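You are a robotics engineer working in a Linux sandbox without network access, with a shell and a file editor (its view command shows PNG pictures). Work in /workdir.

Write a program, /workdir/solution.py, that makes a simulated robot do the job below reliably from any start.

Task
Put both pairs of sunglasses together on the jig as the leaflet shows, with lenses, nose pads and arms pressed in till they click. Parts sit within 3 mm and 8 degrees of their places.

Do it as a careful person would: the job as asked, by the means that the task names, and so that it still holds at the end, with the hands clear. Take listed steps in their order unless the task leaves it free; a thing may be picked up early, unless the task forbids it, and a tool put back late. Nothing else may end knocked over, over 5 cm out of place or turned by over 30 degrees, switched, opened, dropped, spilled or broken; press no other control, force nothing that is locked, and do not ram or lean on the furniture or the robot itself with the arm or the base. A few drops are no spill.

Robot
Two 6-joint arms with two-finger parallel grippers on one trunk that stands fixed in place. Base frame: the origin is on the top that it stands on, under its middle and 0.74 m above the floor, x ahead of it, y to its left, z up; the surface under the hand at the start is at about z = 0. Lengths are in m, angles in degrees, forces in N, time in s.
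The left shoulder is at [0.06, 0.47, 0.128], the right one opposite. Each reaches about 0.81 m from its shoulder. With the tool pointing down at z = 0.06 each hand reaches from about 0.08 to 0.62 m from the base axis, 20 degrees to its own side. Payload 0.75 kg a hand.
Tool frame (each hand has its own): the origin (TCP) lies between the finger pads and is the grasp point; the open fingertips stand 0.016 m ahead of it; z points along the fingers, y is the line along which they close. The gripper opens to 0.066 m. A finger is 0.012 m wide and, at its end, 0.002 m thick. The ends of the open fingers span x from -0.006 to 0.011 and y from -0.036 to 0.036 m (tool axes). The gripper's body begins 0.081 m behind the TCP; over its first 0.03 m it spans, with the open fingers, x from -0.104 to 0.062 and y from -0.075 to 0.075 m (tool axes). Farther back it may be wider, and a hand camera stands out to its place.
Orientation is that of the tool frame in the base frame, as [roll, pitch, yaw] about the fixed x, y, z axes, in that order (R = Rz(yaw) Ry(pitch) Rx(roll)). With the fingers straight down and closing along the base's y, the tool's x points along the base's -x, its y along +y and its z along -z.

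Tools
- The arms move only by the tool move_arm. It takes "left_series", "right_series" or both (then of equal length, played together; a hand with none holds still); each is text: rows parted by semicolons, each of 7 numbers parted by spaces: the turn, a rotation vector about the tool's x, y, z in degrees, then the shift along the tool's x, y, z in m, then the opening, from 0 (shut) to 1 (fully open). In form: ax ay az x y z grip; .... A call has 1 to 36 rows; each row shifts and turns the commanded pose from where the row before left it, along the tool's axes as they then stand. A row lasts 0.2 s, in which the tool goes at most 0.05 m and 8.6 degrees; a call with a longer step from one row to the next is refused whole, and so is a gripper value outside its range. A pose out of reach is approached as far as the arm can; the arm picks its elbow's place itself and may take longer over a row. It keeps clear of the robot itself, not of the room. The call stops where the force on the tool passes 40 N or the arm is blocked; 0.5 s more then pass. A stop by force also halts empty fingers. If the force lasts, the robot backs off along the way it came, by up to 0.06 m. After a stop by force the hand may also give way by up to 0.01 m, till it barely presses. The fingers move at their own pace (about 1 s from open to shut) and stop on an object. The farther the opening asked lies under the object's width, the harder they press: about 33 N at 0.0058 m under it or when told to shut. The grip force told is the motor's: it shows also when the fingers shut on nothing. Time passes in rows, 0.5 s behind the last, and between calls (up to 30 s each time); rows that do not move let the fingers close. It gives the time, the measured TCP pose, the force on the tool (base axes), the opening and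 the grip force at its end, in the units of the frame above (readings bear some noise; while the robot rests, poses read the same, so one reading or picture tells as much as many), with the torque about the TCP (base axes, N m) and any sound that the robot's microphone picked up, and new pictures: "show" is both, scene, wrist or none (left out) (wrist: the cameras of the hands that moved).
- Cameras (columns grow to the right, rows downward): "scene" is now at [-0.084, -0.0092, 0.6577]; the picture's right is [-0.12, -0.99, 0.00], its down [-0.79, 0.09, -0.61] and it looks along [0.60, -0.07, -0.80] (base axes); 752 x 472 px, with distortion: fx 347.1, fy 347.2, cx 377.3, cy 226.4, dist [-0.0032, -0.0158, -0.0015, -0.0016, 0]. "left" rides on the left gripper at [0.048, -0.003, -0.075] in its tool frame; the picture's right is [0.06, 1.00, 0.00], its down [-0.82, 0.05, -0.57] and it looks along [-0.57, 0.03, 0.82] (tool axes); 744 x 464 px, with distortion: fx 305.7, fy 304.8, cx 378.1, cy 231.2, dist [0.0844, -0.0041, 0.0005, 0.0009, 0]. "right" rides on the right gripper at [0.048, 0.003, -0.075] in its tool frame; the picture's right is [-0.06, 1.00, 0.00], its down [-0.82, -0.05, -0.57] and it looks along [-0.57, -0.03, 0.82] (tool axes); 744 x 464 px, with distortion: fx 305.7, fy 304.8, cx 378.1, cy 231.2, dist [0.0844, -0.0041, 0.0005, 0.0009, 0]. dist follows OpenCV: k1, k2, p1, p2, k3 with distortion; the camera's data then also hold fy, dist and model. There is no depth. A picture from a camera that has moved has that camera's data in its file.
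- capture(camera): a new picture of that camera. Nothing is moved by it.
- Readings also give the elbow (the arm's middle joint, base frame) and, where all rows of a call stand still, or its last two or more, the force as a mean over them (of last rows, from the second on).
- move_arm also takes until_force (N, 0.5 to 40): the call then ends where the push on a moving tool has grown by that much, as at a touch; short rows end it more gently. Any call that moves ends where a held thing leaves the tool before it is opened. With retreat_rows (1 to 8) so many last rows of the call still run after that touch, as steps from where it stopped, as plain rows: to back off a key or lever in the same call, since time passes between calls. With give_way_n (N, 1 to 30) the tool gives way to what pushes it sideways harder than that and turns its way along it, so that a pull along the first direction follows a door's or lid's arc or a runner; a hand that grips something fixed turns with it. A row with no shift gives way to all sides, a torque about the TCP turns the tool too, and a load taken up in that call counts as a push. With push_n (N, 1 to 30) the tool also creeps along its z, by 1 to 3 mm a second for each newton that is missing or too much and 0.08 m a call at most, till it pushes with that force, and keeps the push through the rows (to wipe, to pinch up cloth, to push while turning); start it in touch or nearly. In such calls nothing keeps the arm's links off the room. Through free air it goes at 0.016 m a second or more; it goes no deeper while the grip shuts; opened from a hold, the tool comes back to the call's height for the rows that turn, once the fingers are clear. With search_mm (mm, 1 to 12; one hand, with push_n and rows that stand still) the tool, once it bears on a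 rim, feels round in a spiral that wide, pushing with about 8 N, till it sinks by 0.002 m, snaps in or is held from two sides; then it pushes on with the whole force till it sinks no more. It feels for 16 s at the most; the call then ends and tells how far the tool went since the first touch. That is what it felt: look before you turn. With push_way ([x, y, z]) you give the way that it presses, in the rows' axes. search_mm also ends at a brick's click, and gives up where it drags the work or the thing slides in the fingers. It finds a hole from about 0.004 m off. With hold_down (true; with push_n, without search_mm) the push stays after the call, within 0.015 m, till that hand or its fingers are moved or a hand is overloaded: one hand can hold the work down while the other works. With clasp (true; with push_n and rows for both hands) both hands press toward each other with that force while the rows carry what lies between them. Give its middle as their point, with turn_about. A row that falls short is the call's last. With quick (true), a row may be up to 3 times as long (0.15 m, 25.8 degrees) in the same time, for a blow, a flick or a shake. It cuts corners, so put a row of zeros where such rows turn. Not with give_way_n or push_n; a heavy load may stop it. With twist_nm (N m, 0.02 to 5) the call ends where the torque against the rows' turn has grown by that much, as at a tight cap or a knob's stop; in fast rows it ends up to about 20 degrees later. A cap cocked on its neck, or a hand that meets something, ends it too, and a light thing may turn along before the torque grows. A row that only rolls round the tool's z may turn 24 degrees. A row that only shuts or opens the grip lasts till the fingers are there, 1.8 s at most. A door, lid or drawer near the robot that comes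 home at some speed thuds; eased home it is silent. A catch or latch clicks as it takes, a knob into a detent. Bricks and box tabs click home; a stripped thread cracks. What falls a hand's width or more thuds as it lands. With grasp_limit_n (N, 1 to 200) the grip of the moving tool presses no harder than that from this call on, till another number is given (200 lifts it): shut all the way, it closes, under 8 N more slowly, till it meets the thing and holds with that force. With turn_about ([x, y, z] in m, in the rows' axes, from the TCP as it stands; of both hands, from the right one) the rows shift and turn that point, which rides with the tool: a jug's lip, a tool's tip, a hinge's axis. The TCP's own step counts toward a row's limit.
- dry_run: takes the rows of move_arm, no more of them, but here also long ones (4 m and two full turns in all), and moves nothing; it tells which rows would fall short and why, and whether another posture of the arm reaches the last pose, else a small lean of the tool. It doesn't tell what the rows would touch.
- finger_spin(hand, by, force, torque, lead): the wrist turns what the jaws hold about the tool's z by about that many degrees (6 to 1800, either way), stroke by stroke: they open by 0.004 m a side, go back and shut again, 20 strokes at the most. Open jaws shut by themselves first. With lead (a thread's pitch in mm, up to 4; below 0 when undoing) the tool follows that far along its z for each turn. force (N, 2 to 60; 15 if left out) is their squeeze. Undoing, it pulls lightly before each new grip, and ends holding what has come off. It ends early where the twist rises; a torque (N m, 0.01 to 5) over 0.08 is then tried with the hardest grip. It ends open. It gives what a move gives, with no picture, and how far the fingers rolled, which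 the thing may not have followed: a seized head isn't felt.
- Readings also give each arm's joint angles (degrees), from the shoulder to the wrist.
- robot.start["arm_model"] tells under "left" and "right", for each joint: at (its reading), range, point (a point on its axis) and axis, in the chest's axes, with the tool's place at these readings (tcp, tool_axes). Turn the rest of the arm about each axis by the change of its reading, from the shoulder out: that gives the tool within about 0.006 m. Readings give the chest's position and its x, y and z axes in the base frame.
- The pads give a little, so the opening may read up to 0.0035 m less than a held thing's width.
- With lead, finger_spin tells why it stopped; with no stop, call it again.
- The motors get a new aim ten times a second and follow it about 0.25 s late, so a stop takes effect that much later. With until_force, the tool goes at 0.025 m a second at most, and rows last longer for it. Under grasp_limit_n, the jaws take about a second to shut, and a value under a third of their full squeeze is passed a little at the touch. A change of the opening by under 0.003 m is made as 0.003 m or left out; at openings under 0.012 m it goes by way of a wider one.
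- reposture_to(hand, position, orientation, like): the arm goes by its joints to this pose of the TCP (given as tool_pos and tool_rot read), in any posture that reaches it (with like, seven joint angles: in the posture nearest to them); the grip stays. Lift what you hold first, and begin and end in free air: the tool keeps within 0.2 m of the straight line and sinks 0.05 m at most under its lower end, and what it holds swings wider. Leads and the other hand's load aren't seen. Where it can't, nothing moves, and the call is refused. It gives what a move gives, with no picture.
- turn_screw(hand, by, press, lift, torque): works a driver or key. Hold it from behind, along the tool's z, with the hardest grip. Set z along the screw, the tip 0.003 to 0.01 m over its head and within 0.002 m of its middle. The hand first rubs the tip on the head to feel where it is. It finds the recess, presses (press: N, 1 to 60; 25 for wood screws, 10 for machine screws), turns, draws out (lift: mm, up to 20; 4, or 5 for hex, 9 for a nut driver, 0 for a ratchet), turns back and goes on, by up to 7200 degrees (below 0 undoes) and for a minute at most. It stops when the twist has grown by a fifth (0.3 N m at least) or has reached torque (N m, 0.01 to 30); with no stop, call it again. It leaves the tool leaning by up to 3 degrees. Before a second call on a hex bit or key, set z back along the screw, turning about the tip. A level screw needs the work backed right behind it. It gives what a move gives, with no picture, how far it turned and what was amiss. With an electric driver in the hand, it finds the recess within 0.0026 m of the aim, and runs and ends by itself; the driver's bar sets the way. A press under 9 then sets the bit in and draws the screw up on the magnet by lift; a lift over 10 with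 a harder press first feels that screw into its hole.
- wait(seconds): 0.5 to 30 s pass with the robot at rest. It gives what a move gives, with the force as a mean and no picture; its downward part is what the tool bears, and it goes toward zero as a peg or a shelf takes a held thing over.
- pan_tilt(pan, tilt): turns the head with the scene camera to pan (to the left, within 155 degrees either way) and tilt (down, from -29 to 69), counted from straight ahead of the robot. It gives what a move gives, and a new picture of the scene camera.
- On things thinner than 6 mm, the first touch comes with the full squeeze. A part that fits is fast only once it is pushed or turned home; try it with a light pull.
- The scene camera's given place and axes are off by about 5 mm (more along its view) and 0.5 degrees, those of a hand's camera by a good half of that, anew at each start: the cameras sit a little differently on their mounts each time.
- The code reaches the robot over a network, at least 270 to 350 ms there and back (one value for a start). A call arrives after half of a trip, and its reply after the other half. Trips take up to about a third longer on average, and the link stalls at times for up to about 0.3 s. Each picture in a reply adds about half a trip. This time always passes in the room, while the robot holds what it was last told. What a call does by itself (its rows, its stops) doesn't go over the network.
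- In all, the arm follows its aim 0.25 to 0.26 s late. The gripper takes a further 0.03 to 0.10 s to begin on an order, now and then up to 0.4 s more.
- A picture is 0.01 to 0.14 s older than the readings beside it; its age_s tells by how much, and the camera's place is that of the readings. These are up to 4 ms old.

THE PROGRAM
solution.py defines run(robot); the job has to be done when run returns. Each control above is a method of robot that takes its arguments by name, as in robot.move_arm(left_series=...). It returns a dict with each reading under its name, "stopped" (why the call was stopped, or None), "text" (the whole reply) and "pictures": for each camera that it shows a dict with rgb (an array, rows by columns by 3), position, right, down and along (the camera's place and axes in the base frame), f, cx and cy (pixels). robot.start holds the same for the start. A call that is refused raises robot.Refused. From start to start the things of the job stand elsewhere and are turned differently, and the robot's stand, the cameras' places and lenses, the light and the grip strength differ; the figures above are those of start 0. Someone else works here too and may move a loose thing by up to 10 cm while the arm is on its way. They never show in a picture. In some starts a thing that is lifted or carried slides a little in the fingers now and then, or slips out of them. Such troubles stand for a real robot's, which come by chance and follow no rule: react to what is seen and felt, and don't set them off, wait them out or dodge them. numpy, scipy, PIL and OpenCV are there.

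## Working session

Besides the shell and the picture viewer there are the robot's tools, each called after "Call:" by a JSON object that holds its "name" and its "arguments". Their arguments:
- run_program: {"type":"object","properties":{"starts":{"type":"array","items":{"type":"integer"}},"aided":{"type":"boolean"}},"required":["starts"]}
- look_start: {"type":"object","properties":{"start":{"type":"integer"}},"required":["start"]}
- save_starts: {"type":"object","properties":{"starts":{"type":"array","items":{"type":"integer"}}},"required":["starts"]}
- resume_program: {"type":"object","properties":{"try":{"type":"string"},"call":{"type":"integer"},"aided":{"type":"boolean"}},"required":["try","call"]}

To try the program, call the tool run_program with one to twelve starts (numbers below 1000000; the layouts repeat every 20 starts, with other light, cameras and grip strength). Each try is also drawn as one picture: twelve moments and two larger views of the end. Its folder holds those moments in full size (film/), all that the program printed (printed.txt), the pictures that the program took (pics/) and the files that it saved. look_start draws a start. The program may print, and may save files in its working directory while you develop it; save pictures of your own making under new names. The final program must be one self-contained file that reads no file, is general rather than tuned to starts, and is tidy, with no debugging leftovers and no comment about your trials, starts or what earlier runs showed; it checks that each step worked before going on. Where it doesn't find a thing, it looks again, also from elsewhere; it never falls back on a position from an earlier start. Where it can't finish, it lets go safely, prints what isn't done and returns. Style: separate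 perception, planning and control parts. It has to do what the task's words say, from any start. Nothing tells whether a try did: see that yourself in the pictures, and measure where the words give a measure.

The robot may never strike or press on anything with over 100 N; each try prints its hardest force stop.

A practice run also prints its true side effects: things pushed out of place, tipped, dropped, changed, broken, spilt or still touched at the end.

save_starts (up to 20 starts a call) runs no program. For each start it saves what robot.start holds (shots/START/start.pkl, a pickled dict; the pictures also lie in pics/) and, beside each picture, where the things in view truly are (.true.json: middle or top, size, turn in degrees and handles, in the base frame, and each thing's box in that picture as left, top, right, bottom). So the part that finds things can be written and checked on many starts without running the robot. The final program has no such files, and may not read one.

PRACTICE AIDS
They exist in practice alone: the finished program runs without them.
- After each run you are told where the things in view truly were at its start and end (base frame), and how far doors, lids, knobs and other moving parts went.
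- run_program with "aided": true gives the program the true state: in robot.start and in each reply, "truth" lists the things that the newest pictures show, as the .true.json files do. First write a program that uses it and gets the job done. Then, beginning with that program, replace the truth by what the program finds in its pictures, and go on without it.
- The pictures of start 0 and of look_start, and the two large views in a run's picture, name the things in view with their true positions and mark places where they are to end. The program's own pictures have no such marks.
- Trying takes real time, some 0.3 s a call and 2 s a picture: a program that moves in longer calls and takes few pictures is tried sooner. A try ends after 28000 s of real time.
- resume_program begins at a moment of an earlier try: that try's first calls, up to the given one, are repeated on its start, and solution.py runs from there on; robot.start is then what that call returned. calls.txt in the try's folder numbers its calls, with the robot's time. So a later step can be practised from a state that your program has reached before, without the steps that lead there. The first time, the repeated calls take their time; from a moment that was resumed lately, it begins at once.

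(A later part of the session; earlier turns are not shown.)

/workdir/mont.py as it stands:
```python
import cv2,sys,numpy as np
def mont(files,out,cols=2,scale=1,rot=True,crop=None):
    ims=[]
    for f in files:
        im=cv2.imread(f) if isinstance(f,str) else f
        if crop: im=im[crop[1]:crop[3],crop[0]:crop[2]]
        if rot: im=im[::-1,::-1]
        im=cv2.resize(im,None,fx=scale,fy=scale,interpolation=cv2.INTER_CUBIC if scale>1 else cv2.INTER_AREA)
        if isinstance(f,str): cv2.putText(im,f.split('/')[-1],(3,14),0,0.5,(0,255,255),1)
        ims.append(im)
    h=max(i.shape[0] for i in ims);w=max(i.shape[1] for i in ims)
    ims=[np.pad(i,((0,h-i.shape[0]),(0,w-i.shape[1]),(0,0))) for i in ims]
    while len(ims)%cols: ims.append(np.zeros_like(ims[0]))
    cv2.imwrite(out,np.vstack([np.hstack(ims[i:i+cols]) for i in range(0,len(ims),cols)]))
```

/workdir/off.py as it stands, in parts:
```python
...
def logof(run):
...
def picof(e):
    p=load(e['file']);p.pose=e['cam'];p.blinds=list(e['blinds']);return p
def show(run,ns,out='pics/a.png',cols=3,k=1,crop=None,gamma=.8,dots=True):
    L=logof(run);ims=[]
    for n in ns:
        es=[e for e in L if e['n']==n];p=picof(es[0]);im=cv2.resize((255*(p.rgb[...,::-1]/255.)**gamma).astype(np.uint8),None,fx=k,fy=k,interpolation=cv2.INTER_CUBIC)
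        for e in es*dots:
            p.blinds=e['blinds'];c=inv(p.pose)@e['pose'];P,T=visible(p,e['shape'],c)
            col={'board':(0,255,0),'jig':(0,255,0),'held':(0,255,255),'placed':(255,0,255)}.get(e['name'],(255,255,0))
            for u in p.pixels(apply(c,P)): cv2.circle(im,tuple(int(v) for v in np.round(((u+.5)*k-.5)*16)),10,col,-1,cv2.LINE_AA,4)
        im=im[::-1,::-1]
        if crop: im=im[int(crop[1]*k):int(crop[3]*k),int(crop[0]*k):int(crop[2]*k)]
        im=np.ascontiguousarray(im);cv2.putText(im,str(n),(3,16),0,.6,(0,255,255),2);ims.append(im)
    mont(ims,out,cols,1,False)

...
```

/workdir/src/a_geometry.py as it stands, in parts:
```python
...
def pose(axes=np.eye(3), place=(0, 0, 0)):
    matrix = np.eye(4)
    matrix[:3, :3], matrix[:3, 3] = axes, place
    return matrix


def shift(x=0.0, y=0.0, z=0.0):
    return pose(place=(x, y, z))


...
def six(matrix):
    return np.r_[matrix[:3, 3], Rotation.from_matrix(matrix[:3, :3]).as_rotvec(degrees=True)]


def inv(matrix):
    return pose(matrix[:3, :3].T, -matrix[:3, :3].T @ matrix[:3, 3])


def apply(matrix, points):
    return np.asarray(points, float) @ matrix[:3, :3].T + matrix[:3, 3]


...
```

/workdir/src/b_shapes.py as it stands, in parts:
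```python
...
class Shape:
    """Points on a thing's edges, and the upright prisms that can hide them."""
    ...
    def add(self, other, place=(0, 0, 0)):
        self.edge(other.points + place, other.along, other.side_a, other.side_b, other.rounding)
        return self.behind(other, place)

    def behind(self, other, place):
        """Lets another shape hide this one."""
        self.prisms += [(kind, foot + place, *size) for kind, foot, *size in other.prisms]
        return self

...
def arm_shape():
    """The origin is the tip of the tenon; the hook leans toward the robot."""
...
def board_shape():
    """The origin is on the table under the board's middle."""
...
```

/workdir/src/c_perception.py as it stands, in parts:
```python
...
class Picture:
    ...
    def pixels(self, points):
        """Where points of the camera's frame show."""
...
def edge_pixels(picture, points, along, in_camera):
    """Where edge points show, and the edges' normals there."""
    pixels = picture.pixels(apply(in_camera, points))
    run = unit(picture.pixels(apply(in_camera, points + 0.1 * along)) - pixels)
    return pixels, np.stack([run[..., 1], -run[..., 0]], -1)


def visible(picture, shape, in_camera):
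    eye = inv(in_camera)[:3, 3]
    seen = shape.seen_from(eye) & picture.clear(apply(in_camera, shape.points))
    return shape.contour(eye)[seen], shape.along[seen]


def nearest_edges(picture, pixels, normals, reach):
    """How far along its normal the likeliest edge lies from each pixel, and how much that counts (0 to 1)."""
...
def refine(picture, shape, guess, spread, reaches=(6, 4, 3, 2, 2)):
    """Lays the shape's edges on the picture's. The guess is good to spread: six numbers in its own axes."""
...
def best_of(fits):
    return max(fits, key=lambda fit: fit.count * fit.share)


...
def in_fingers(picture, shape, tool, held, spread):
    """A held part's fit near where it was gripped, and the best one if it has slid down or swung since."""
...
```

```bash
cd /workdir && cat > /tmp/a.py <<'E'
exec(open('off.py').read())
np.set_printoptions(precision=1,suppress=True,linewidth=200)
A=arm_shape()
for run in ('040_start111','040_start106','040_start104','040_start108','040_start114','040_start102'):
  L=logof(run)
  for i,e in enumerate(L):
    if e['name']=='held' and L[i-1]['name']=='part' and np.degrees(np.arccos(-e['tool'][2,2]))>33:
        out=[]
        for k in (i-5,i-3,i-1):
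            x=L[k];b=L[k-1]['pose'];on=apply(inv(b),x['guess'][:3,3]);piv=np.array([0,0,33.5])
            sh=Shape().add(A,-piv).behind(board_shape(),-on-piv);g=x['guess']@shift(*piv)
            f=refine(picof(x),sh,g,[.3,.3,.1,.6,1.5,1.5]);d=six(inv(b@shift(*on+piv))@f.pose)
            out.append('%.2f x%.1f p%.1f'%(f.share,d[0],d[4]))
        t=min([t for t in x['truth'] if 'arm' in t['name']],key=lambda t:np.linalg.norm(np.array(t['centre'][:2])*1000-x['pose'][:2,3]))
        g=inv(e['tool'])@e['guess']@inv(x['pose'])@f.pose@shift(*-piv)
        for y in [y for y in L[i:] if y['name']=='held'][:3]:
            p=picof(y);f,s=in_fingers(p,A,y['tool'],g,[0.25, 0.5, 0.4, 0.4, 1.5, 0.3])
            out.append('%.2f %s s%.2f'%(f.share,six(inv(y['tool']@g)@f.pose)[[0,2,4]],s.share))
        print(run[-3:],e['n'],'true',t['tilt'],' | '.join(out))
E
python /tmp/a.py
```

```text
111 44 true 1 0.92 x-0.9 p-0.8 | 0.87 x-0.4 p-2.1 | 1.00 x-0.6 p0.6 | 0.88 [ 1.1 -0.6 -0.8] s0.91 | 0.91 [ 1.2 -1.6 -1.9] s0.91 | 0.90 [ 1.1 -1.6 -1.8] s0.92
111 69 true 2 0.89 x-0.5 p-0.4 | 0.91 x-0.7 p-2.2 | 0.95 x-0.5 p-1.0 | 0.78 [-2.   0.5  1.9] s0.94 | 0.90 [ 2.5  0.4 -3. ] s0.95 | 0.88 [ 2.5  0.4 -3.1] s0.96
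106 43 true 1 0.88 x-0.9 p-0.6 | 0.91 x-0.5 p-2.0 | 0.97 x-0.6 p0.8 | 0.85 [ 0.9  0.3 -1.4] s0.96 | 0.83 [ 0.7  0.5 -0.2] s0.98 | 0.86 [-1.5  0.5  1.2] s0.94
106 66 true 2 0.96 x-0.4 p-0.1 | 0.89 x-0.7 p-1.0 | 0.96 x-0.4 p-0.4 | 0.90 [0.3 0.1 0.1] s0.98 | 0.85 [ 0.4  0.1 -0.2] s0.97 | 0.97 [ 1.5 -0.4 -2. ] s0.98
106 122 true 1 0.98 x-0.9 p-0.5 | 0.91 x-0.5 p-1.9 | 1.00 x-0.5 p0.7 | 0.92 [ 0.7 -0.7 -0.3] s0.92 | 1.00 [ 0.1 -0.9  0.1] s0.99 | 0.96 [-0.1 -0.9  0.2] s0.97
106 130 true 1 0.98 x-0.4 p-0.1 | 0.88 x-0.5 p-0.9 | 0.95 x-0.5 p1.4 | 0.90 [ 1.6 -0.  -1.9] s0.99 | 0.88 [ 1.2 -0.3 -1.7] s0.98 | 0.91 [ 1.  -0.2 -1.4] s0.91
104 43 true 1 0.87 x-0.2 p0.1 | 0.99 x-0.9 p-0.5 | 0.94 x-0.8 p-1.1 | 0.87 [-0.5  0.4  0.7] s0.79 | 0.90 [-1.1  0.4  1.1] s0.93 | 0.91 [-1.   0.3  1. ] s0.95
104 54 true 2 0.89 x-0.0 p-0.4 | 0.93 x-0.4 p-0.2 | 0.98 x-0.4 p0.4 | 0.88 [ 1.8  0.  -1.5] s0.91 | 0.89 [ 1.3  0.  -1.2] s0.88 | 0.91 [ 1.2  0.  -1.2] s0.92
108 49 true 1 0.99 x-0.7 p0.2 | 0.99 x-0.4 p1.2 | 1.00 x-0.6 p0.7 | 0.90 [ 2.3 -2.  -2.5] s0.91 | 0.90 [ 2.  -1.9 -2. ] s0.96 | 0.91 [ 1.1 -1.6 -0.2] s0.94
108 56 true 1 0.97 x-0.4 p-0.1 | 0.87 x-0.6 p0.3 | 0.97 x-0.5 p0.4 | 0.98 [ 2.7  0.6 -3.3] s0.98 | 0.90 [ 2.5  0.5 -3.1] s0.99 | 0.91 [ 2.5  0.6 -3. ] s0.99
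114 42 true 1 0.96 x-1.0 p0.3 | 0.98 x-0.4 p0.4 | 1.00 x-0.7 p0.9 | 0.86 [-1.   0.1  0.8] s0.99 | 0.92 [ 1.   0.3 -0.2] s0.88 | 0.90 [ 1.   0.2 -0.3] s0.99
114 51 true 1 0.89 x-0.7 p0.1 | 0.95 x-0.6 p-0.5 | 0.98 x-0.5 p-0.1 | 0.95 [ 1.9 -0.  -1.9] s0.95 | 0.90 [ 1.5 -0.1 -1.5] s0.91 | 0.90 [ 1.5 -0.1 -1.5] s0.94
102 45 true 1 0.93 x-1.0 p-0.0 | 0.91 x-0.4 p0.5 | 0.99 x-0.7 p1.0 | 0.87 [ 1.1 -0.6 -0.7] s0.95 | 1.00 [ 0.1 -0.5  0.1] s0.99 | 0.97 [ 0.1 -0.6 -0. ] s0.97
102 56 true 2 0.97 x-0.4 p0.0 | 0.92 x-0.8 p-2.0 | 0.99 x-0.5 p0.1 | 0.83 [ 1.8 -0.5 -1.1] s0.73 | 0.79 [ 1.3 -0.5 -1.4] s0.92 | 0.87 [ 1.4 -0.5 -1.9] s0.94
```

```bash
cd /workdir && cat > /tmp/a.py <<'E'
exec(open('off.py').read())
np.set_printoptions(precision=1,suppress=True,linewidth=200)
A=arm_shape();R=[]
for run in ('040_start111','040_start106','040_start104','040_start108','040_start114','040_start102'):
  L=logof(run)
  for i,e in enumerate(L):
    if e['name']=='held' and L[i-1]['name']=='part' and np.degrees(np.arccos(-e['tool'][2,2]))>33:
        g=inv(e['tool'])@e['guess'];out=[]
        for y in [y for y in L[i:] if y['name']=='held'][:3]:
            p=picof(y);f=best_of(in_fingers(p,A,y['tool'],g,[1, 0.5, 0.6, 0.4, 3, 0.3]))
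            c=inv(p.pose)@f.pose;P,T=visible(p,A,c);px,nr=edge_pixels(p,P,T,c);o,w=nearest_edges(p,px,nr,3)
            r=[]
            lev=abs(T[:,1])>.9
            for m in (lev&(P[:,2]<1),lev&(abs(P[:,2]-7)<1),lev&(abs(P[:,2]-95)<1),lev&(abs(P[:,2]-115)<1)):
                m=m&(w>0);r.append(np.median((o*nr[:,1])[m]) if m.sum()>3 else np.nan)
            m=~lev&(P[:,2]<6)&(w>0);r.append(np.median((o*np.sign(((p.pixels(apply(c,P+P*[0,.01,0]))-px)*nr).sum(1)))[m]))
            d=six(inv(y['tool']@g)@f.pose);R.append(r);out.append('%.2f pinch x%.1f z%.1f p%.1f %s'%(f.share,d[0]+43*np.radians(d[4]),d[2],d[4],np.array(r)))
        print(run[-3:],e['n'],'%.0f'%np.degrees(np.arccos(-e['tool'][2,2])),' | '.join(out[:2]))
print(np.nanmedian(R,0),np.nanstd(R,0))
E
python /tmp/a.py
```

```text
111 44 47 0.90 pinch x-0.5 z-1.2 p-0.0 [ 2.5  0.   0.  -0.   0. ] | 0.91 pinch x-0.7 z-1.4 p0.1 [ 2.1 -0.1  0.  -0.1  0.1]
111 69 38 0.93 pinch x0.8 z0.6 p-3.6 [ 0.1 -0.9 -0.   nan  0.4] | 0.95 pinch x-0.2 z0.4 p-3.9 [ 0.7 -0.2 -0.   nan  0.3]
106 43 47 0.95 pinch x1.3 z0.5 p-2.6 [ 0.1 -0.8 -0.  -0.   0.2] | 0.91 pinch x1.1 z0.5 p-2.4 [ 1.3 -0.1 -0.  -0.1  0.4]
106 66 40 0.99 pinch x-0.5 z-0.4 p-1.9 [ 0.4 -0.2 -0.  -0.1  0.2] | 0.97 pinch x-0.2 z-0.5 p-1.7 [ 0.6 -0.3 -0.  -0.2  0.2]
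106 122 47 0.92 pinch x-0.2 z-0.7 p0.6 [ 1.7 -0.2 -0.   0.  -0.1] | 0.99 pinch x-0.6 z-0.9 p1.0 [ 2.6 -0.2  0.  -0.   0.2]
106 130 39 0.99 pinch x-0.6 z-0.7 p-2.7 [ 0.3 -0.2 -0.   0.6  0.1] | 0.88 pinch x-0.2 z-0.2 p0.1 [ 1.9 -0.1 -0.  -0.  -0.1]
104 43 44 0.87 pinch x0.2 z0.4 p0.7 [ 0.  -1.4 -0.1 -0.1  0.1] | 0.93 pinch x-0.7 z-0.5 p-1.8 [ 0.6 -0.2  0.  -0.1  0.5]
104 54 43 0.88 pinch x0.1 z0.0 p-0.7 [ 0.  -1.5 -0.1  0.   0.1] | 0.92 pinch x-0.1 z-0.7 p-1.7 [ 1.  -0.1 -0.   0.   0.4]
108 49 44 0.91 pinch x0.1 z-1.7 p0.5 [ 2.4 -0.1 -0.  -0.1  0.1] | 0.94 pinch x0.2 z-1.6 p0.6 [ 2.4 -0.1  0.1 -0.1  0.3]
108 56 38 0.98 pinch x-0.1 z0.5 p-2.2 [ 0.3 -0.3 -0.1  nan -0.1] | 0.99 pinch x-0.4 z-0.0 p-3.5 [ 0.4 -0.2 -0.   nan  0.4]
114 42 48 0.99 pinch x0.5 z-0.6 p-1.6 [ 0.2 -0.1 -0.   0.   0.3] | 0.93 pinch x0.0 z0.3 p0.9 [ 2.7  0.  -0.  -0.   0.2]
114 51 40 0.92 pinch x1.4 z-0.5 p-0.7 [ 0.1 -1.  -0.   nan  0.3] | 0.91 pinch x1.1 z-0.6 p-0.5 [ 1.6 -0.1 -0.   nan  0.2]
102 45 46 0.89 pinch x0.0 z-1.2 p-0.4 [ 0.1 -1.1  0.  -0.   0.2] | 0.99 pinch x-0.7 z-0.4 p1.2 [ 2.7 -0.1  0.1 -0.1  0.2]
102 56 38 0.82 pinch x0.6 z-0.4 p-0.4 [ 0.1 -1.7  0.  -0.1  0.3] | 0.92 pinch x-0.2 z-1.0 p-1.9 [ 1.  -0.1  0.  -0.   0.3]
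[ 0.6 -0.2 -0.  -0.   0.2] [0.9 0.4 0.  0.1 0.2]
```

```bash
cd /workdir && cat > /tmp/a.py <<'E'
exec(open('off.py').read())
np.set_printoptions(precision=1,suppress=True,linewidth=200)
ims=[]
for run in ('040_start111','040_start106','040_start104','040_start108'):
  L=logof(run)
  for e in L:
    so=[x for x in L if x['n']==e['n'] and x['name']=='socket']
    if e['name']=='held' and so and not (run[-3:]=='111' and e['n']>66):
        d=six(inv(so[0]['pose'])@e['pose'])
        if d[2]<7.6:
            p=picof(e);u=p.pixels(apply(inv(p.pose)@so[0]['pose'],[0,0,7]));k=7
            im=cv2.getRectSubPix(p.rgb,(44,64),(float(u[0]),float(u[1])+4))[::-1,::-1,::-1]
            im=cv2.resize((255*(im/255.)**.55).astype(np.uint8),None,fx=k,fy=k,interpolation=cv2.INTER_CUBIC)
            cv2.putText(im,'%s/%d %.1f %.1f %.1f'%(run[-3:],e['n'],*d[:3]),(3,20),0,.7,(0,0,255),2);ims.append(im)
mont(ims,'pics/a.png',5,1,False);print(len(ims))
E
python /tmp/a.py
```

```text
10
```

```bash
cd /workdir && wc -l src/*.py && cat src/a_geometry.py src/b_shapes.py
```

```text
   89 src/a_geometry.py
  256 src/b_shapes.py
  205 src/c_perception.py
  253 src/d_control.py
   12 src/dev.py
   40 src/devrun.py
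  155 src/e_planning.py
    8 src/exp.py
  519 src/f_job.py
 1537 total
"""Puts two pairs of sunglasses together on the jig, in the leaflet's order.

Lengths are in mm and angles in degrees, except in the calls to the robot. A pose is a 4 x 4 matrix.
The parts of this file: geometry, shapes, perception, control, planning, the job.
"""
import itertools
import re

import cv2
import numpy as np
from scipy.spatial import ConvexHull
from scipy.spatial.transform import Rotation

# ======================================================================================================
# Geometry
# ======================================================================================================

UP = np.array([0.0, 0.0, 1.0])


def pose(axes=np.eye(3), place=(0, 0, 0)):
    matrix = np.eye(4)
    matrix[:3, :3], matrix[:3, 3] = axes, place
    return matrix


def shift(x=0.0, y=0.0, z=0.0):
    return pose(place=(x, y, z))


def turn(x=0.0, y=0.0, z=0.0):
    """The turn by a rotation vector."""
    return pose(Rotation.from_rotvec([x, y, z], degrees=True).as_matrix())


def step(six):
    """The pose that six numbers stand for: a shift, then a rotation vector."""
    return shift(*six[:3]) @ turn(*six[3:])


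def six(matrix):
    return np.r_[matrix[:3, 3], Rotation.from_matrix(matrix[:3, :3]).as_rotvec(degrees=True)]


def inv(matrix):
    return pose(matrix[:3, :3].T, -matrix[:3, :3].T @ matrix[:3, 3])


def apply(matrix, points):
    return np.asarray(points, float) @ matrix[:3, :3].T + matrix[:3, 3]


def unit(vectors):
    return vectors / np.maximum(np.linalg.norm(vectors, axis=-1, keepdims=True), 1e-12)


def gap(start, end):
    """The shift and the turn, in the outer frame's axes, that lead from one pose to another."""
    return six(pose(end[:3, :3] @ start[:3, :3].T, end[:3, 3] - start[:3, 3]))


def moved(start, by):
    """A pose shifted, and turned about its own origin, in the outer frame's axes."""
    return pose(turn(*by[3:])[:3, :3] @ start[:3, :3], start[:3, 3] + by[:3])


def heading(matrix):
    return np.degrees(np.arctan2(matrix[1, 0], matrix[0, 0]))


def tilt(matrix):
    return np.degrees(np.arccos(np.clip(matrix[2, 2], -1, 1)))


def fingers_down(yaw=0.0, pitch=0.0):
    """The tool pointing down, its camera facing along yaw; pitch leans the fingertips that way."""
    return turn(z=yaw) @ turn(y=180 - pitch)


def backed(tool, way):
    """The tool drawn back along its fingers."""
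    return tool @ shift(z=-way)


def facing(tool):
    """The yaw of a tool that points down."""
    return np.degrees(np.arctan2(-tool[0, 1], tool[1, 1]))


# ======================================================================================================
# Shapes: what the things look like. In each frame x points away from the robot, y left and z up.
# ======================================================================================================

HOLLOW = -1.0


class Shape:
    """Points on a thing's edges, and the upright prisms that can hide them."""

    def __init__(self):
        self.points, self.along, self.side_a, self.side_b, self.rounding = (np.zeros((0, 3)) for _ in range(5))
        self.prisms = []

    def edge(self, *values):
        """Adds points, the edge's direction, the normals of its two faces and its radius (below 0: a hollow edge)."""
        for name, value in zip(("points", "along", "side_a", "side_b", "rounding"), values):
            setattr(self, name, np.vstack([getattr(self, name), np.broadcast_to(value, values[0].shape)]))

    def line(self, start, end, side_a, side_b, spacing=2.0, rounding=0.0):
        start, end = np.array(start, float), np.array(end, float)
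        count = max(3, int(np.linalg.norm(end - start) / spacing))
        share = (np.arange(count)[:, None] + 1.0) / (count + 1)
        self.edge(start + share * (end - start), unit(end - start), side_a, side_b, rounding)

    def circle(self, x, y, z, radius, facing=1, outer=1, rounding=0.0, count=56):
        angle = (np.arange(count) + 0.5) * 2 * np.pi / count
        out = np.c_[np.cos(angle), np.sin(angle), 0 * angle]
        self.edge([x, y, z] + radius * out, np.cross(UP, out), outer * out, facing * UP, rounding)

    def outline(self, corners, z, facing=1, outer=1, spacing=2.0, rounding=0.0):
        """Level edges between corners that run counterclockwise."""
        for start, end in zip(corners[:-1], corners[1:]):
            out = np.cross(unit(np.r_[np.subtract(end, start), 0]), UP)
            self.line((*start, z), (*end, z), outer * out, facing * UP, spacing, rounding)

    def box(self, x, y, half_x, half_y, low, high, spacing=2.0, rounding=0.0, stands=True):
        corners = rectangle(x, y, half_x, half_y)
        self.outline(corners, high, spacing=spacing, rounding=rounding)
        self.outline(corners, low, 1 if stands else -1, spacing=spacing, rounding=HOLLOW if stands else rounding)
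        for cx, cy in corners[:4]:
            self.line((cx, cy, low), (cx, cy, high), [np.sign(cx - x), 0, 0], [0, np.sign(cy - y), 0], spacing, rounding)
        self.block(x, y, half_x, half_y, low, high)

    def block(self, x, y, half_x, half_y, low, high):
        self.prisms.append(("block", np.array([x, y, low]), high - low, half_x, half_y))

    def ring(self, x, y, inner, outer, low, high):
        self.prisms.append(("ring", np.array([x, y, low]), high - low, inner, outer))

    def add(self, other, place=(0, 0, 0)):
        self.edge(other.points + place, other.along, other.side_a, other.side_b, other.rounding)
        return self.behind(other, place)

    def behind(self, other, place):
        """Lets another shape hide this one."""
        self.prisms += [(kind, foot + place, *size) for kind, foot, *size in other.prisms]
        return self

    def contour(self, eye):
        """Where the edges seem to lie from this place, which on a rounded one depends on the line of sight."""
        sight, both = unit(eye - self.points), self.side_a + self.side_b
        grazing = unit(np.cross(self.along, sight))
        grazing *= np.sign((grazing * both).sum(1))[:, None]
        in_full_view = np.minimum((sight * self.side_a).sum(1), (sight * self.side_b).sum(1)) > 0
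        return self.points + np.maximum(self.rounding, 0) * (np.where(in_full_view[:, None], unit(both), grazing) - both)

    def seen_from(self, eye):
        """Which edge points show clearly from this place."""
        sight = unit(eye - self.points)
        a, b = (sight * self.side_a).sum(1), (sight * self.side_b).sum(1)
        less, more = np.minimum(a, b), np.maximum(a, b)
        seen = np.where(self.rounding[:, 0] < 0, less > 0.15, (more > 0.01) & ((less <= 0.01) | (less > 0.3)))
        rise = np.where(np.abs(sight[:, 2]) < 1e-3, 1e-3, sight[:, 2])
        for kind, foot, height, u, v in self.prisms:
            levels = foot[2] + np.linspace(0.1, height - 0.1, int(np.clip(height / 1.5, 3, 12)))
            reach = (levels[:, None] - self.points[:, 2]) / rise
            x = self.points[:, 0] + reach * sight[:, 0] - foot[0]
            y = self.points[:, 1] + reach * sight[:, 1] - foot[1]
            if kind == "ring":
                inside = (x * x + y * y < (v - 0.2) ** 2) & (np.hypot(x, y) > u + 0.2)
            else:
                inside = (np.abs(x) < u - 0.2) & (np.abs(y) < v - 0.2)
            seen &= ~(inside & (reach > 0.3)).any(0)
        return seen

    def hulls(self):
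        """Corner points of convex bodies that together cover the thing."""
        angle = np.arange(16) * np.pi / 8
        bodies = []
        for kind, foot, height, u, v in self.prisms:
            base = v * np.c_[np.cos(angle), np.sin(angle)] if kind == "ring" else rectangle(0, 0, u, v)
            bodies.append(foot + [(x, y, z) for x, y in base for z in (0, height)])
        return bodies


def rectangle(x, y, half_x, half_y):
    return [(x + i * half_x, y + j * half_y) for i, j in ((-1, -1), (1, -1), (1, 1), (-1, 1), (-1, -1))]


RIM_Y, RIM_RADIUS, RIM_HEIGHT, LEDGE = 33.5, 27.52, 5.4, 2.5
SOCKET_X, SOCKET_Y, SOCKET_TOP = 13.05, 65.55, 10.55
PEG_X, BRIDGE_TOP = 11.0, 4.9
LENS_RADIUS, LENS_HEIGHT = 22.87, 3.0
PAD_HALF_WIDTH, PAD_HEIGHT = 8.55, 9.7
ARM_HALF_WIDTH, TENON = 2.5, 7.0
NEST_Y, NEST_Z, RACK_TOP = 85.0, 30.0, 43.5


def socket_shape():
    """The origin is where the tip of an arm's tenon is to be."""
    shape = Shape()
    shape.box(0, 0, 6.3, 4.82, TENON - SOCKET_TOP, TENON, 1.3, 0.27, stands=False)
    shape.outline(rectangle(0, 0, 3.56, 2.06), TENON + 0.01, outer=-1, spacing=1.1)
    return shape


def front_shape():
    """The origin lies between the rims' middles, at their underside."""
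    shape = Shape()
    for side in (-1, 1):
        y = side * RIM_Y
        shape.circle(0, y, RIM_HEIGHT, RIM_RADIUS, rounding=0.25)
        shape.circle(0, y, 0, RIM_RADIUS, facing=-1, rounding=0.6)
        shape.circle(0, y, RIM_HEIGHT, 24.37, outer=-1)
        shape.circle(0, y, LEDGE + 0.1, 20.92, outer=-1)
        shape.ring(0, y, 24.37, RIM_RADIUS, 0, RIM_HEIGHT)
        shape.ring(0, y, 20.92, RIM_RADIUS, 0, LEDGE + 0.1)
        shape.add(socket_shape(), (SOCKET_X, side * SOCKET_Y, SOCKET_TOP - TENON))
        shape.block(SOCKET_X, side * 61, 6.25, 3, 0, RIM_HEIGHT)
    shape.outline([(15.7, -8), (15.7, 8)], BRIDGE_TOP, spacing=1.5, rounding=0.25)
    shape.outline([(6.6, 6), (6.6, -6)], BRIDGE_TOP, spacing=1.5, rounding=0.25)
    shape.block(PEG_X, 0, 4.5, 12, 0, BRIDGE_TOP)
    return shape


def lens_shape():
    """The origin is the middle of the underside."""
    shape = Shape()
    shape.circle(0, 0, LENS_HEIGHT, LENS_RADIUS, rounding=1.08, count=80)
    shape.circle(0, 0, 0, LENS_RADIUS, facing=-1, rounding=1.08, count=80)
    shape.ring(0, 0, -1, LENS_RADIUS - 0.3, 0, LENS_HEIGHT)
    return shape


def pad_shape():
    """The origin is the middle of the body's underside; the legs point toward the robot."""
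    shape, w, top, toward = Shape(), PAD_HALF_WIDTH, PAD_HEIGHT, [-1, 0, 0]
    shape.outline([(-15.9, -w), (4.7, -w), (4.7, w), (-15.9, w)], top, spacing=0.9, rounding=0.4)
    shape.line((-4.7, -2.8, 0), (-4.7, 2.8, 0), toward, -UP, 0.9, 0.4)
    shape.block(0, 0, 4.6, w - 0.1, 0.3, top - 0.4)
    for side in (-1, 1):
        shape.line((-4.7, side * 2.9, top), (-15.9, side * 5.7, top - 0.2), [-0.24, -0.97 * side, 0], UP, 0.9, 0.4)
        shape.line((-15.9, side * 5.7, 1.1), (-15.9, side * w, 1.1), toward, -UP, 0.7, 0.4)
        for y, out in ((5.7, -1), (w, 1)):
            shape.line((-15.9, side * y, 1.1), (-15.9, side * y, top), toward, [0, side * out, 0], 1.6, 0.4)
        shape.block(-10.2, side * 7.1, 5.6, 1.35, 1.5, top - 0.6)
    return shape


def arm_shape():
    """The origin is the tip of the tenon; the hook leans toward the robot."""
    shape, flat = Shape(), np.array([1, 0, 1])
    near = np.array([(-4.6, 2.65, TENON), (-3.3, 2.35, 95), (-10.8, 2.33, 115), (-27.5, 2.33, 138.4)])
    far = np.array([(4.6, 2.65, TENON), (3.3, 2.35, 95), (-3.2, 2.33, 115), (-18.5, 2.33, 139)])
    for corners, facing in ((near, -1), (far, 1)):
        for low, high in zip(corners[:-1], corners[1:]):
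            out = facing * unit(np.cross([0, 1, 0], (high - low) * flat))
            for side in (-1, 1):
                shape.line(low * [1, side, 1], high * [1, side, 1], out, [0, side, 0], 2.2, 0.2)
        shape.line(corners[0] * [1, -0.8, 1], corners[0] * [1, 0.8, 1], [facing, 0, 0], -UP, 0.25, 0.2)
        shape.line(corners[-1] * [1, -1, 1], corners[-1], out, UP, 0.5, 0.2)
    for notch in near[1:3]:
        shape.line(notch * [1, -0.7, 1], notch * [1, 0.7, 1], [-1, 0, 0], [-1, 0, 0], 0.2, HOLLOW)
    for side in (-1, 1):
        shape.line(near[-1] * [1, side, 1], far[-1] * [1, side, 1], UP, [0, side, 0], 1.3, 0.2)
        shape.line((-3.3, side * 1.8, 0), (-3.3, side * 1.8, 5), [-1, 0, 0], [0, side, 0], 0.8)
    shape.line((-3.3, -1.6, 0), (-3.3, 1.6, 0), [-1, 0, 0], -UP, 0.25)
    shape.block(0, 0, 3.3, ARM_HALF_WIDTH, TENON + 0.5, 95)
    shape.block(0, 0, 3.2, 1.7, 0.5, TENON + 0.5)
    return shape


def board_shape():
    """The origin is on the table under the board's middle."""
    shape = Shape()
    shape.box(0, 0, 85, 85, 0, 9.7, 4.1, 2.1)
    shape.box(65.2, 0, 12, 59.9, 9.7, RACK_TOP, 3.3, 0.3)
    for side in (-1, 1):
        shape.block(-55, side * RIM_Y, 16, 18, 9.7, 20)
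    return shape


def jig_shape():
    """The origin is on the table under the jig's middle."""
    shape = Shape()
    shape.box(0, 0, 50, 170, 0, 18.2, 4.3, 2.5)
    for nest in (-NEST_Y, NEST_Y):
        for side in (-1, 1):
            y = nest + side * RIM_Y
            shape.circle(0, y, NEST_Z, 24.5)
            shape.circle(0, y, NEST_Z + 1.8, 19.9)
            shape.circle(0, y, 18.2, 24.5, rounding=HOLLOW)
            shape.ring(0, y, -1, 24.5, 18.2, NEST_Z)
            shape.ring(0, y, -1, 19.9, NEST_Z, NEST_Z + 1.8)
            shape.box(SOCKET_X, nest + side * SOCKET_Y, 5.75, 4.5, 18.2, NEST_Z - 0.1, rounding=0.2)
        shape.ring(-10, nest, -1, 4.5, 18.2, 35)
    return shape


TIP_Z = 15.5          # the fingertips, ahead of the TCP
TIP_X = 4.0           # the middle of their ends
TIPS = np.array([TIP_X, 0, TIP_Z])
PINCH = TIPS - [0, 0, 3]
TIP_FAR, TIP_NEAR = np.array([-1.0, -0.2, 15.1]), np.array([8.95, 0.1, 15.95])
FAR_EDGE, NEAR_EDGE = np.array([-0.366, 0.102, -1.0]), np.array([0.196, 0.454, -1.0])


def tips_at(x, y, z, yaw=0.0, pitch=0.0):
    """The tool's pose with its fingertips at this place."""
    return shift(x, y, z) @ fingers_down(yaw, pitch) @ shift(*-TIPS)


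def finger_outlines(opening):
    """Each finger's outline as its own camera sees it, in the tool frame, from the far root to the near one."""
    bend = TIP_NEAR + 36 * NEAR_EDGE
    line = np.array([TIP_FAR + 62 * FAR_EDGE, TIP_FAR, TIP_NEAR, bend, bend + [0, 90, 0]]) + [0, opening / 2, 0]
    return line, line * [1, -1, 1]


def fingers_shape(opening):
    shape = Shape()
    for root, far, near, bend, _ in finger_outlines(opening):
        for start, end, spacing in ((far, far + 0.6 * (root - far), 2.5), (far, near, 1), (near, bend, 2.5)):
            shape.line(start, end, [0.6, 0, -0.8], [-0.6, 0, 0.8], spacing)
    return shape


def finger_bodies(opening):
    """Convex bodies that together cover the fingers in their camera's picture."""
    return [body for root, far, near, bend, beyond in finger_outlines(opening)
            for body in (np.array([root, far, near, bend]), np.array([root, bend, beyond, root + beyond - bend]))]


def hand_boxes(opening):
    """Boxes that cover the hand, as rows of lowest and highest x, y and z in the tool frame."""
    boxes = [(-25, 25, -75, 75, -125, -81), (-104, -55, -25, 25, -140, -96), (-60, -25, -20, 20, -140, -110),
             (25, 62, -13, 13, -88, -60), (-30, 30, -30, 30, -220, -110)]
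    for up in range(6, 97, 6):
        far, near = TIP_FAR + up * FAR_EDGE, TIP_NEAR + up * NEAR_EDGE
        for side in (-1, 1):
            ys = sorted(side * (opening / 2 + np.array([0, min(near[1] + 2, 21)])))
            boxes.append((max(far[0], -24), min(near[0], 24), *ys, TIP_Z - up, TIP_Z - up + 6))
    return np.array(boxes, float)
```

```bash
cd /workdir && cat src/c_perception.py
```

```text
# ======================================================================================================
# Perception: poses of known shapes from single pictures
# ======================================================================================================

class Picture:
    """A picture with its lens, the camera's pose and what is known to stand in its way."""

    def __init__(self, data):
        self.rgb = np.asarray(data["rgb"])
        self.smooth = cv2.GaussianBlur(self.rgb.astype(np.float32), (0, 0), 0.7)
        self.focal = np.array([data["f"], data.get("fy", data["f"])], float)
        self.centre = np.array([data["cx"], data["cy"]], float)
        self.dist = np.array(data.get("dist", np.zeros(5)), float)
        axes = Rotation.from_matrix(np.array([data["right"], data["down"], data["along"]], float).T)
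        self.pose = pose(axes.as_matrix(), 1000 * np.array(data["position"], float))
        self.size = np.array(self.rgb.shape[1::-1])
        self.blinds = []
        self.directions = edge_directions(self.smooth)

    def pixels(self, points):
        """Where points of the camera's frame show."""
        depth = np.maximum(points[..., 2], 1.0)
        x, y = np.clip(points[..., 0] / depth, -2, 2), np.clip(points[..., 1] / depth, -2, 2)
        k1, k2, p1, p2, k3 = self.dist
        r = x * x + y * y
        scale = 1 + r * (k1 + r * (k2 + r * k3))
        return self.centre + self.focal * np.stack([x * scale + 2 * p1 * x * y + p2 * (r + 2 * x * x),
                                                    y * scale + p1 * (r + 2 * y * y) + 2 * p2 * x * y], -1)

    def blind(self, corners):
        """Leaves out what lies in line with a convex body, given by its corners in the camera's frame."""
        self.blinds.append(ConvexHull(corners[:, :2] / np.maximum(corners[:, 2:], 5.0)).equations)

    def clear(self, points, margin=4.0):
        """Which points of the camera's frame show in the picture, away from its border and its blinds."""
        pixels = self.pixels(points)
        clear = (points[..., 2] > 15) & ((pixels > margin + 2) & (pixels < self.size - margin - 3)).all(-1)
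        flat = points[..., :2] / np.maximum(points[..., 2:], 1.0)
        for sides in self.blinds:
            clear &= (flat @ sides[:, :2].T + sides[:, 2]).max(-1) > margin / self.focal[0]
        return clear

    def colours(self, pixels):
        pixels = pixels.astype(np.float32)
        return cv2.remap(self.smooth, pixels[..., 0], pixels[..., 1], cv2.INTER_CUBIC, None, cv2.BORDER_REPLICATE)

    def from_above(self, xs, ys, z):
        """The picture laid on a level grid, and which of its cells it shows."""
        points = apply(inv(self.pose), np.stack([*np.meshgrid(xs, ys), np.full((len(ys), len(xs)), z)], -1))
        return self.colours(self.pixels(points)), self.clear(points)


def edge_directions(colours, blur=1.3):
    """The edges' directions as complex numbers of twice their angle, near 1 in size on a clear edge."""
    soft = cv2.GaussianBlur(colours, (0, 0), blur)
    slope = (cv2.Sobel(soft, -1, 1, 0) + 1j * cv2.Sobel(soft, -1, 0, 1)) / 8
    slope = np.take_along_axis(slope, np.abs(slope).argmax(2)[..., None], 2)[..., 0]
    return slope * slope / (np.abs(slope) ** 2 + 4)


def edge_pixels(picture, points, along, in_camera):
    """Where edge points show, and the edges' normals there."""
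    pixels = picture.pixels(apply(in_camera, points))
    run = unit(picture.pixels(apply(in_camera, points + 0.1 * along)) - pixels)
    return pixels, np.stack([run[..., 1], -run[..., 0]], -1)


def visible(picture, shape, in_camera):
    eye = inv(in_camera)[:3, 3]
    seen = shape.seen_from(eye) & picture.clear(apply(in_camera, shape.points))
    return shape.contour(eye)[seen], shape.along[seen]


def nearest_edges(picture, pixels, normals, reach):
    """How far along its normal the likeliest edge lies from each pixel, and how much that counts (0 to 1)."""
    steps = np.arange(-reach - 1, reach + 1.01, 0.25)
    line = pixels[:, None] + steps[None, :, None] * normals[:, None]
    aside = normals[:, None, ::-1] * [-1, 1]
    profile = sum(picture.colours(line + k * aside) for k in (-1, 0, 1)) / 3
    slope, steps = np.linalg.norm(profile[:, 4:] - profile[:, :-4], axis=2), steps[2:-2]
    peak = (slope[:, 1:-1] >= slope[:, :-2]) & (slope[:, 1:-1] > slope[:, 2:])
    merit = slope[:, 1:-1] * peak * np.exp(-0.5 * (steps[1:-1] / (0.8 * reach)) ** 2)
    best, rows = merit.argmax(1) + 1, np.arange(len(pixels))
    before, top, after = slope[rows, best - 1], slope[rows, best], slope[rows, best + 1]
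    offset = steps[best] + 0.125 * (before - after) / np.minimum(before - 2 * top + after, -1e-6)
    weight = np.where((merit.max(1) > 0) & (top > 3), np.minimum(top / 15, 1), 0)
    return np.where(weight > 0, offset, 0), weight


class Fit:
    """A shape's pose in the base frame, with the share and the number of its edge points that were found."""

    def __init__(self, where, share=0.0, count=0):
        self.pose, self.share, self.count = step(six(where)), share, count      # made rigid, or rounding errors grow


def refine(picture, shape, guess, spread, reaches=(6, 4, 3, 2, 2)):
    """Lays the shape's edges on the picture's. The guess is good to spread: six numbers in its own axes."""
    start = in_camera = inv(picture.pose) @ guess
    trust = (0.5 / np.array(spread, float)) ** 2
    for reach in reaches:
        points, along = visible(picture, shape, in_camera)
        if len(points) < 8:
            return Fit(guess)
        pixels, normals = edge_pixels(picture, points, along, in_camera)
        offset, weight = nearest_edges(picture, pixels, normals, reach)
        found = pixels + offset[:, None] * normals
        for _ in range(4):
            seen = apply(in_camera, points)
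            miss = ((picture.pixels(seen) - found) * normals).sum(1)
            pull = np.c_[normals, -(normals * seen[:, :2]).sum(1) / seen[:, 2]] * picture.focal[0] / seen[:, 2:]
            pull = pull @ in_camera[:3, :3]
            slope = np.c_[pull, np.radians(np.cross(points, pull))]
            counts = weight ** 2 / (1 + (miss / (reach / 5)) ** 2)
            change = np.linalg.solve(slope.T @ (slope * counts[:, None]) + np.diag(trust),
                                     slope.T @ (counts * miss) + trust * six(inv(start) @ in_camera))
            in_camera = in_camera @ step(-change)
    hits = (np.abs(miss) < 0.9) & (weight > 0)
    return Fit(picture.pose @ in_camera, hits.mean(), int(hits.sum()))


def search(picture, shape, guess, changes, sweep, keep=4):
    """The few best poses among changes of the guess, each also swept across the picture by so many pixels."""
    in_camera = inv(picture.pose) @ guess
    points, along = visible(picture, shape, in_camera)
    if len(points) < 8:
        return [guess]
    points, along = points[::1 + len(points) // 300], along[::1 + len(points) // 300]
    slopes = np.pad(picture.directions, sweep + 1)
    offsets = np.arange(-sweep, sweep + 1, 2)
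    results = []
    for change in changes:
        pixels, normals = edge_pixels(picture, points, along, in_camera @ change)
        columns, rows = (np.clip(np.round(pixels), 0, picture.size - 1).astype(int) + sweep + 1).T
        wanted = (normals[:, 0] - 1j * normals[:, 1]) ** 2
        score = (slopes[rows + offsets[:, None, None], columns + offsets[None, :, None]] @ wanted).real
        row, column = np.unravel_index(score.argmax(), score.shape)
        middle = apply(in_camera @ change, points).mean(0)
        across = np.array([offsets[column], offsets[row]]) * middle[2] / picture.focal
        results.append((score.max(), picture.pose @ shift(*across) @ in_camera @ change))
    return [where for _, where in sorted(results, key=lambda result: -result[0])[:keep]]


def best_of(fits):
    return max(fits, key=lambda fit: fit.count * fit.share)


def locate(picture, shape, guess, doubt, lean=3.0):
    """The pose of a thing that lies within about doubt mm of the guess, and leans as it does within so many degrees."""
    eye = inv(guess) @ picture.pose
    rolls, depths = np.linspace(-1, 1, 5) * min(doubt / 3, 5), np.linspace(-1, 1, 7) * min(doubt, 12)
    changes = [eye @ shift(z=depth) @ turn(z=roll) @ inv(eye) for depth in depths for roll in rolls]
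    spread = [doubt] * 3 + [min(doubt / 4, lean)] * 2 + [min(doubt / 4, 3)]
    fits = [refine(picture, shape, start, spread, (8, 6, 4, 3, 2, 2))
            for start in search(picture, shape, guess, changes, 2 * int(1.5 * doubt + 2), 6)]
    return best_of(fits + [refine(picture, shape, guess, spread)])


def in_fingers(picture, shape, tool, held, spread):
    """A held part's fit near where it was gripped, and the best one if it has slid down or swung since."""
    pinch = apply(inv(held), PINCH)
    shape, gripped = Shape().add(shape, -pinch), tool @ held @ shift(*pinch)
    axis, down = held[1, :3], -gripped[2, :3]
    changes = [shift(*way * down) @ turn(*swing * axis) for way in range(-2, 11) for swing in range(-24, 25, 2)]
    loose = np.add(spread, np.r_[0.3 + np.abs(down), np.abs(axis)])
    fits = (refine(picture, shape, gripped, spread),
            best_of([refine(picture, shape, start, loose) for start in search(picture, shape, gripped, changes, 2)]))
    return [Fit(fit.pose @ shift(*-pinch), fit.share, fit.count) for fit in fits]


def scan(picture, shape, middle, reach, yaws, keep=6, cell=2.0):
    """The likeliest poses of a thing that lies level, with its origin within reach (x, y) of the middle."""
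    tops = (shape.side_b[:, 2] > 0.99) & (shape.rounding[:, 0] >= 0) & shape.seen_from(1e4 * UP)
    points, normals = shape.points[tops], shape.side_a[tops]
    half = int(np.hypot(*points[:, :2].T).max() / cell) + 2
    xs, ys = (middle[k] + cell * np.arange(-(n := int(reach[k] / cell) + half), n + 1) for k in (0, 1))
    scores = np.zeros((len(yaws), len(ys), len(xs)), np.float32)
    for level in np.unique(np.round(points[:, 2] / 5)):
        chosen = np.round(points[:, 2] / 5) == level
        colours, shown = picture.from_above(xs, ys, middle[2] + points[chosen, 2].mean())
        directions = edge_directions(colours) * shown
        for score, yaw in zip(scores, yaws):
            columns, rows = np.round(apply(turn(z=yaw), points[chosen])[:, :2].T / cell).astype(int) + half
            wanted = np.zeros((2 * half + 1,) * 2, np.complex64)
            wanted[rows, columns] = (apply(turn(z=yaw), normals[chosen]) @ [1, 1j, 0]) ** 2
            score += sum(cv2.filter2D(np.float32(part(directions)), -1, np.float32(part(wanted)))
                         for part in (np.real, np.imag))
    scores, poses = scores[:, half:-half, half:-half], []
    for _ in range(keep):
        k, row, column = np.unravel_index(scores.argmax(), scores.shape)
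        poses.append(shift(xs[column + half], ys[row + half], middle[2]) @ turn(z=yaws[k]))
        scores[max(k - 2, 0):k + 3, max(row - 6, 0):row + 7, max(column - 6, 0):column + 7] = -np.inf
    return poses


def camera_mount(picture, tool, opening):
    """The hand camera's pose in the tool frame, from where the fingers show, and how well they fit."""
    shape = fingers_shape(opening)
    changes = [shift(*(depth * (inv(tool) @ picture.pose)[:3, 2])) for depth in range(-15, 16, 3)]
    fits = [refine(picture, shape, start, [9, 9, 9, 0.3, 0.3, 0.3])
            for start in search(picture, shape, tool, changes, 36)]
    best = max(fits, key=lambda fit: fit.count)
    return inv(best.pose) @ picture.pose, best.share
```

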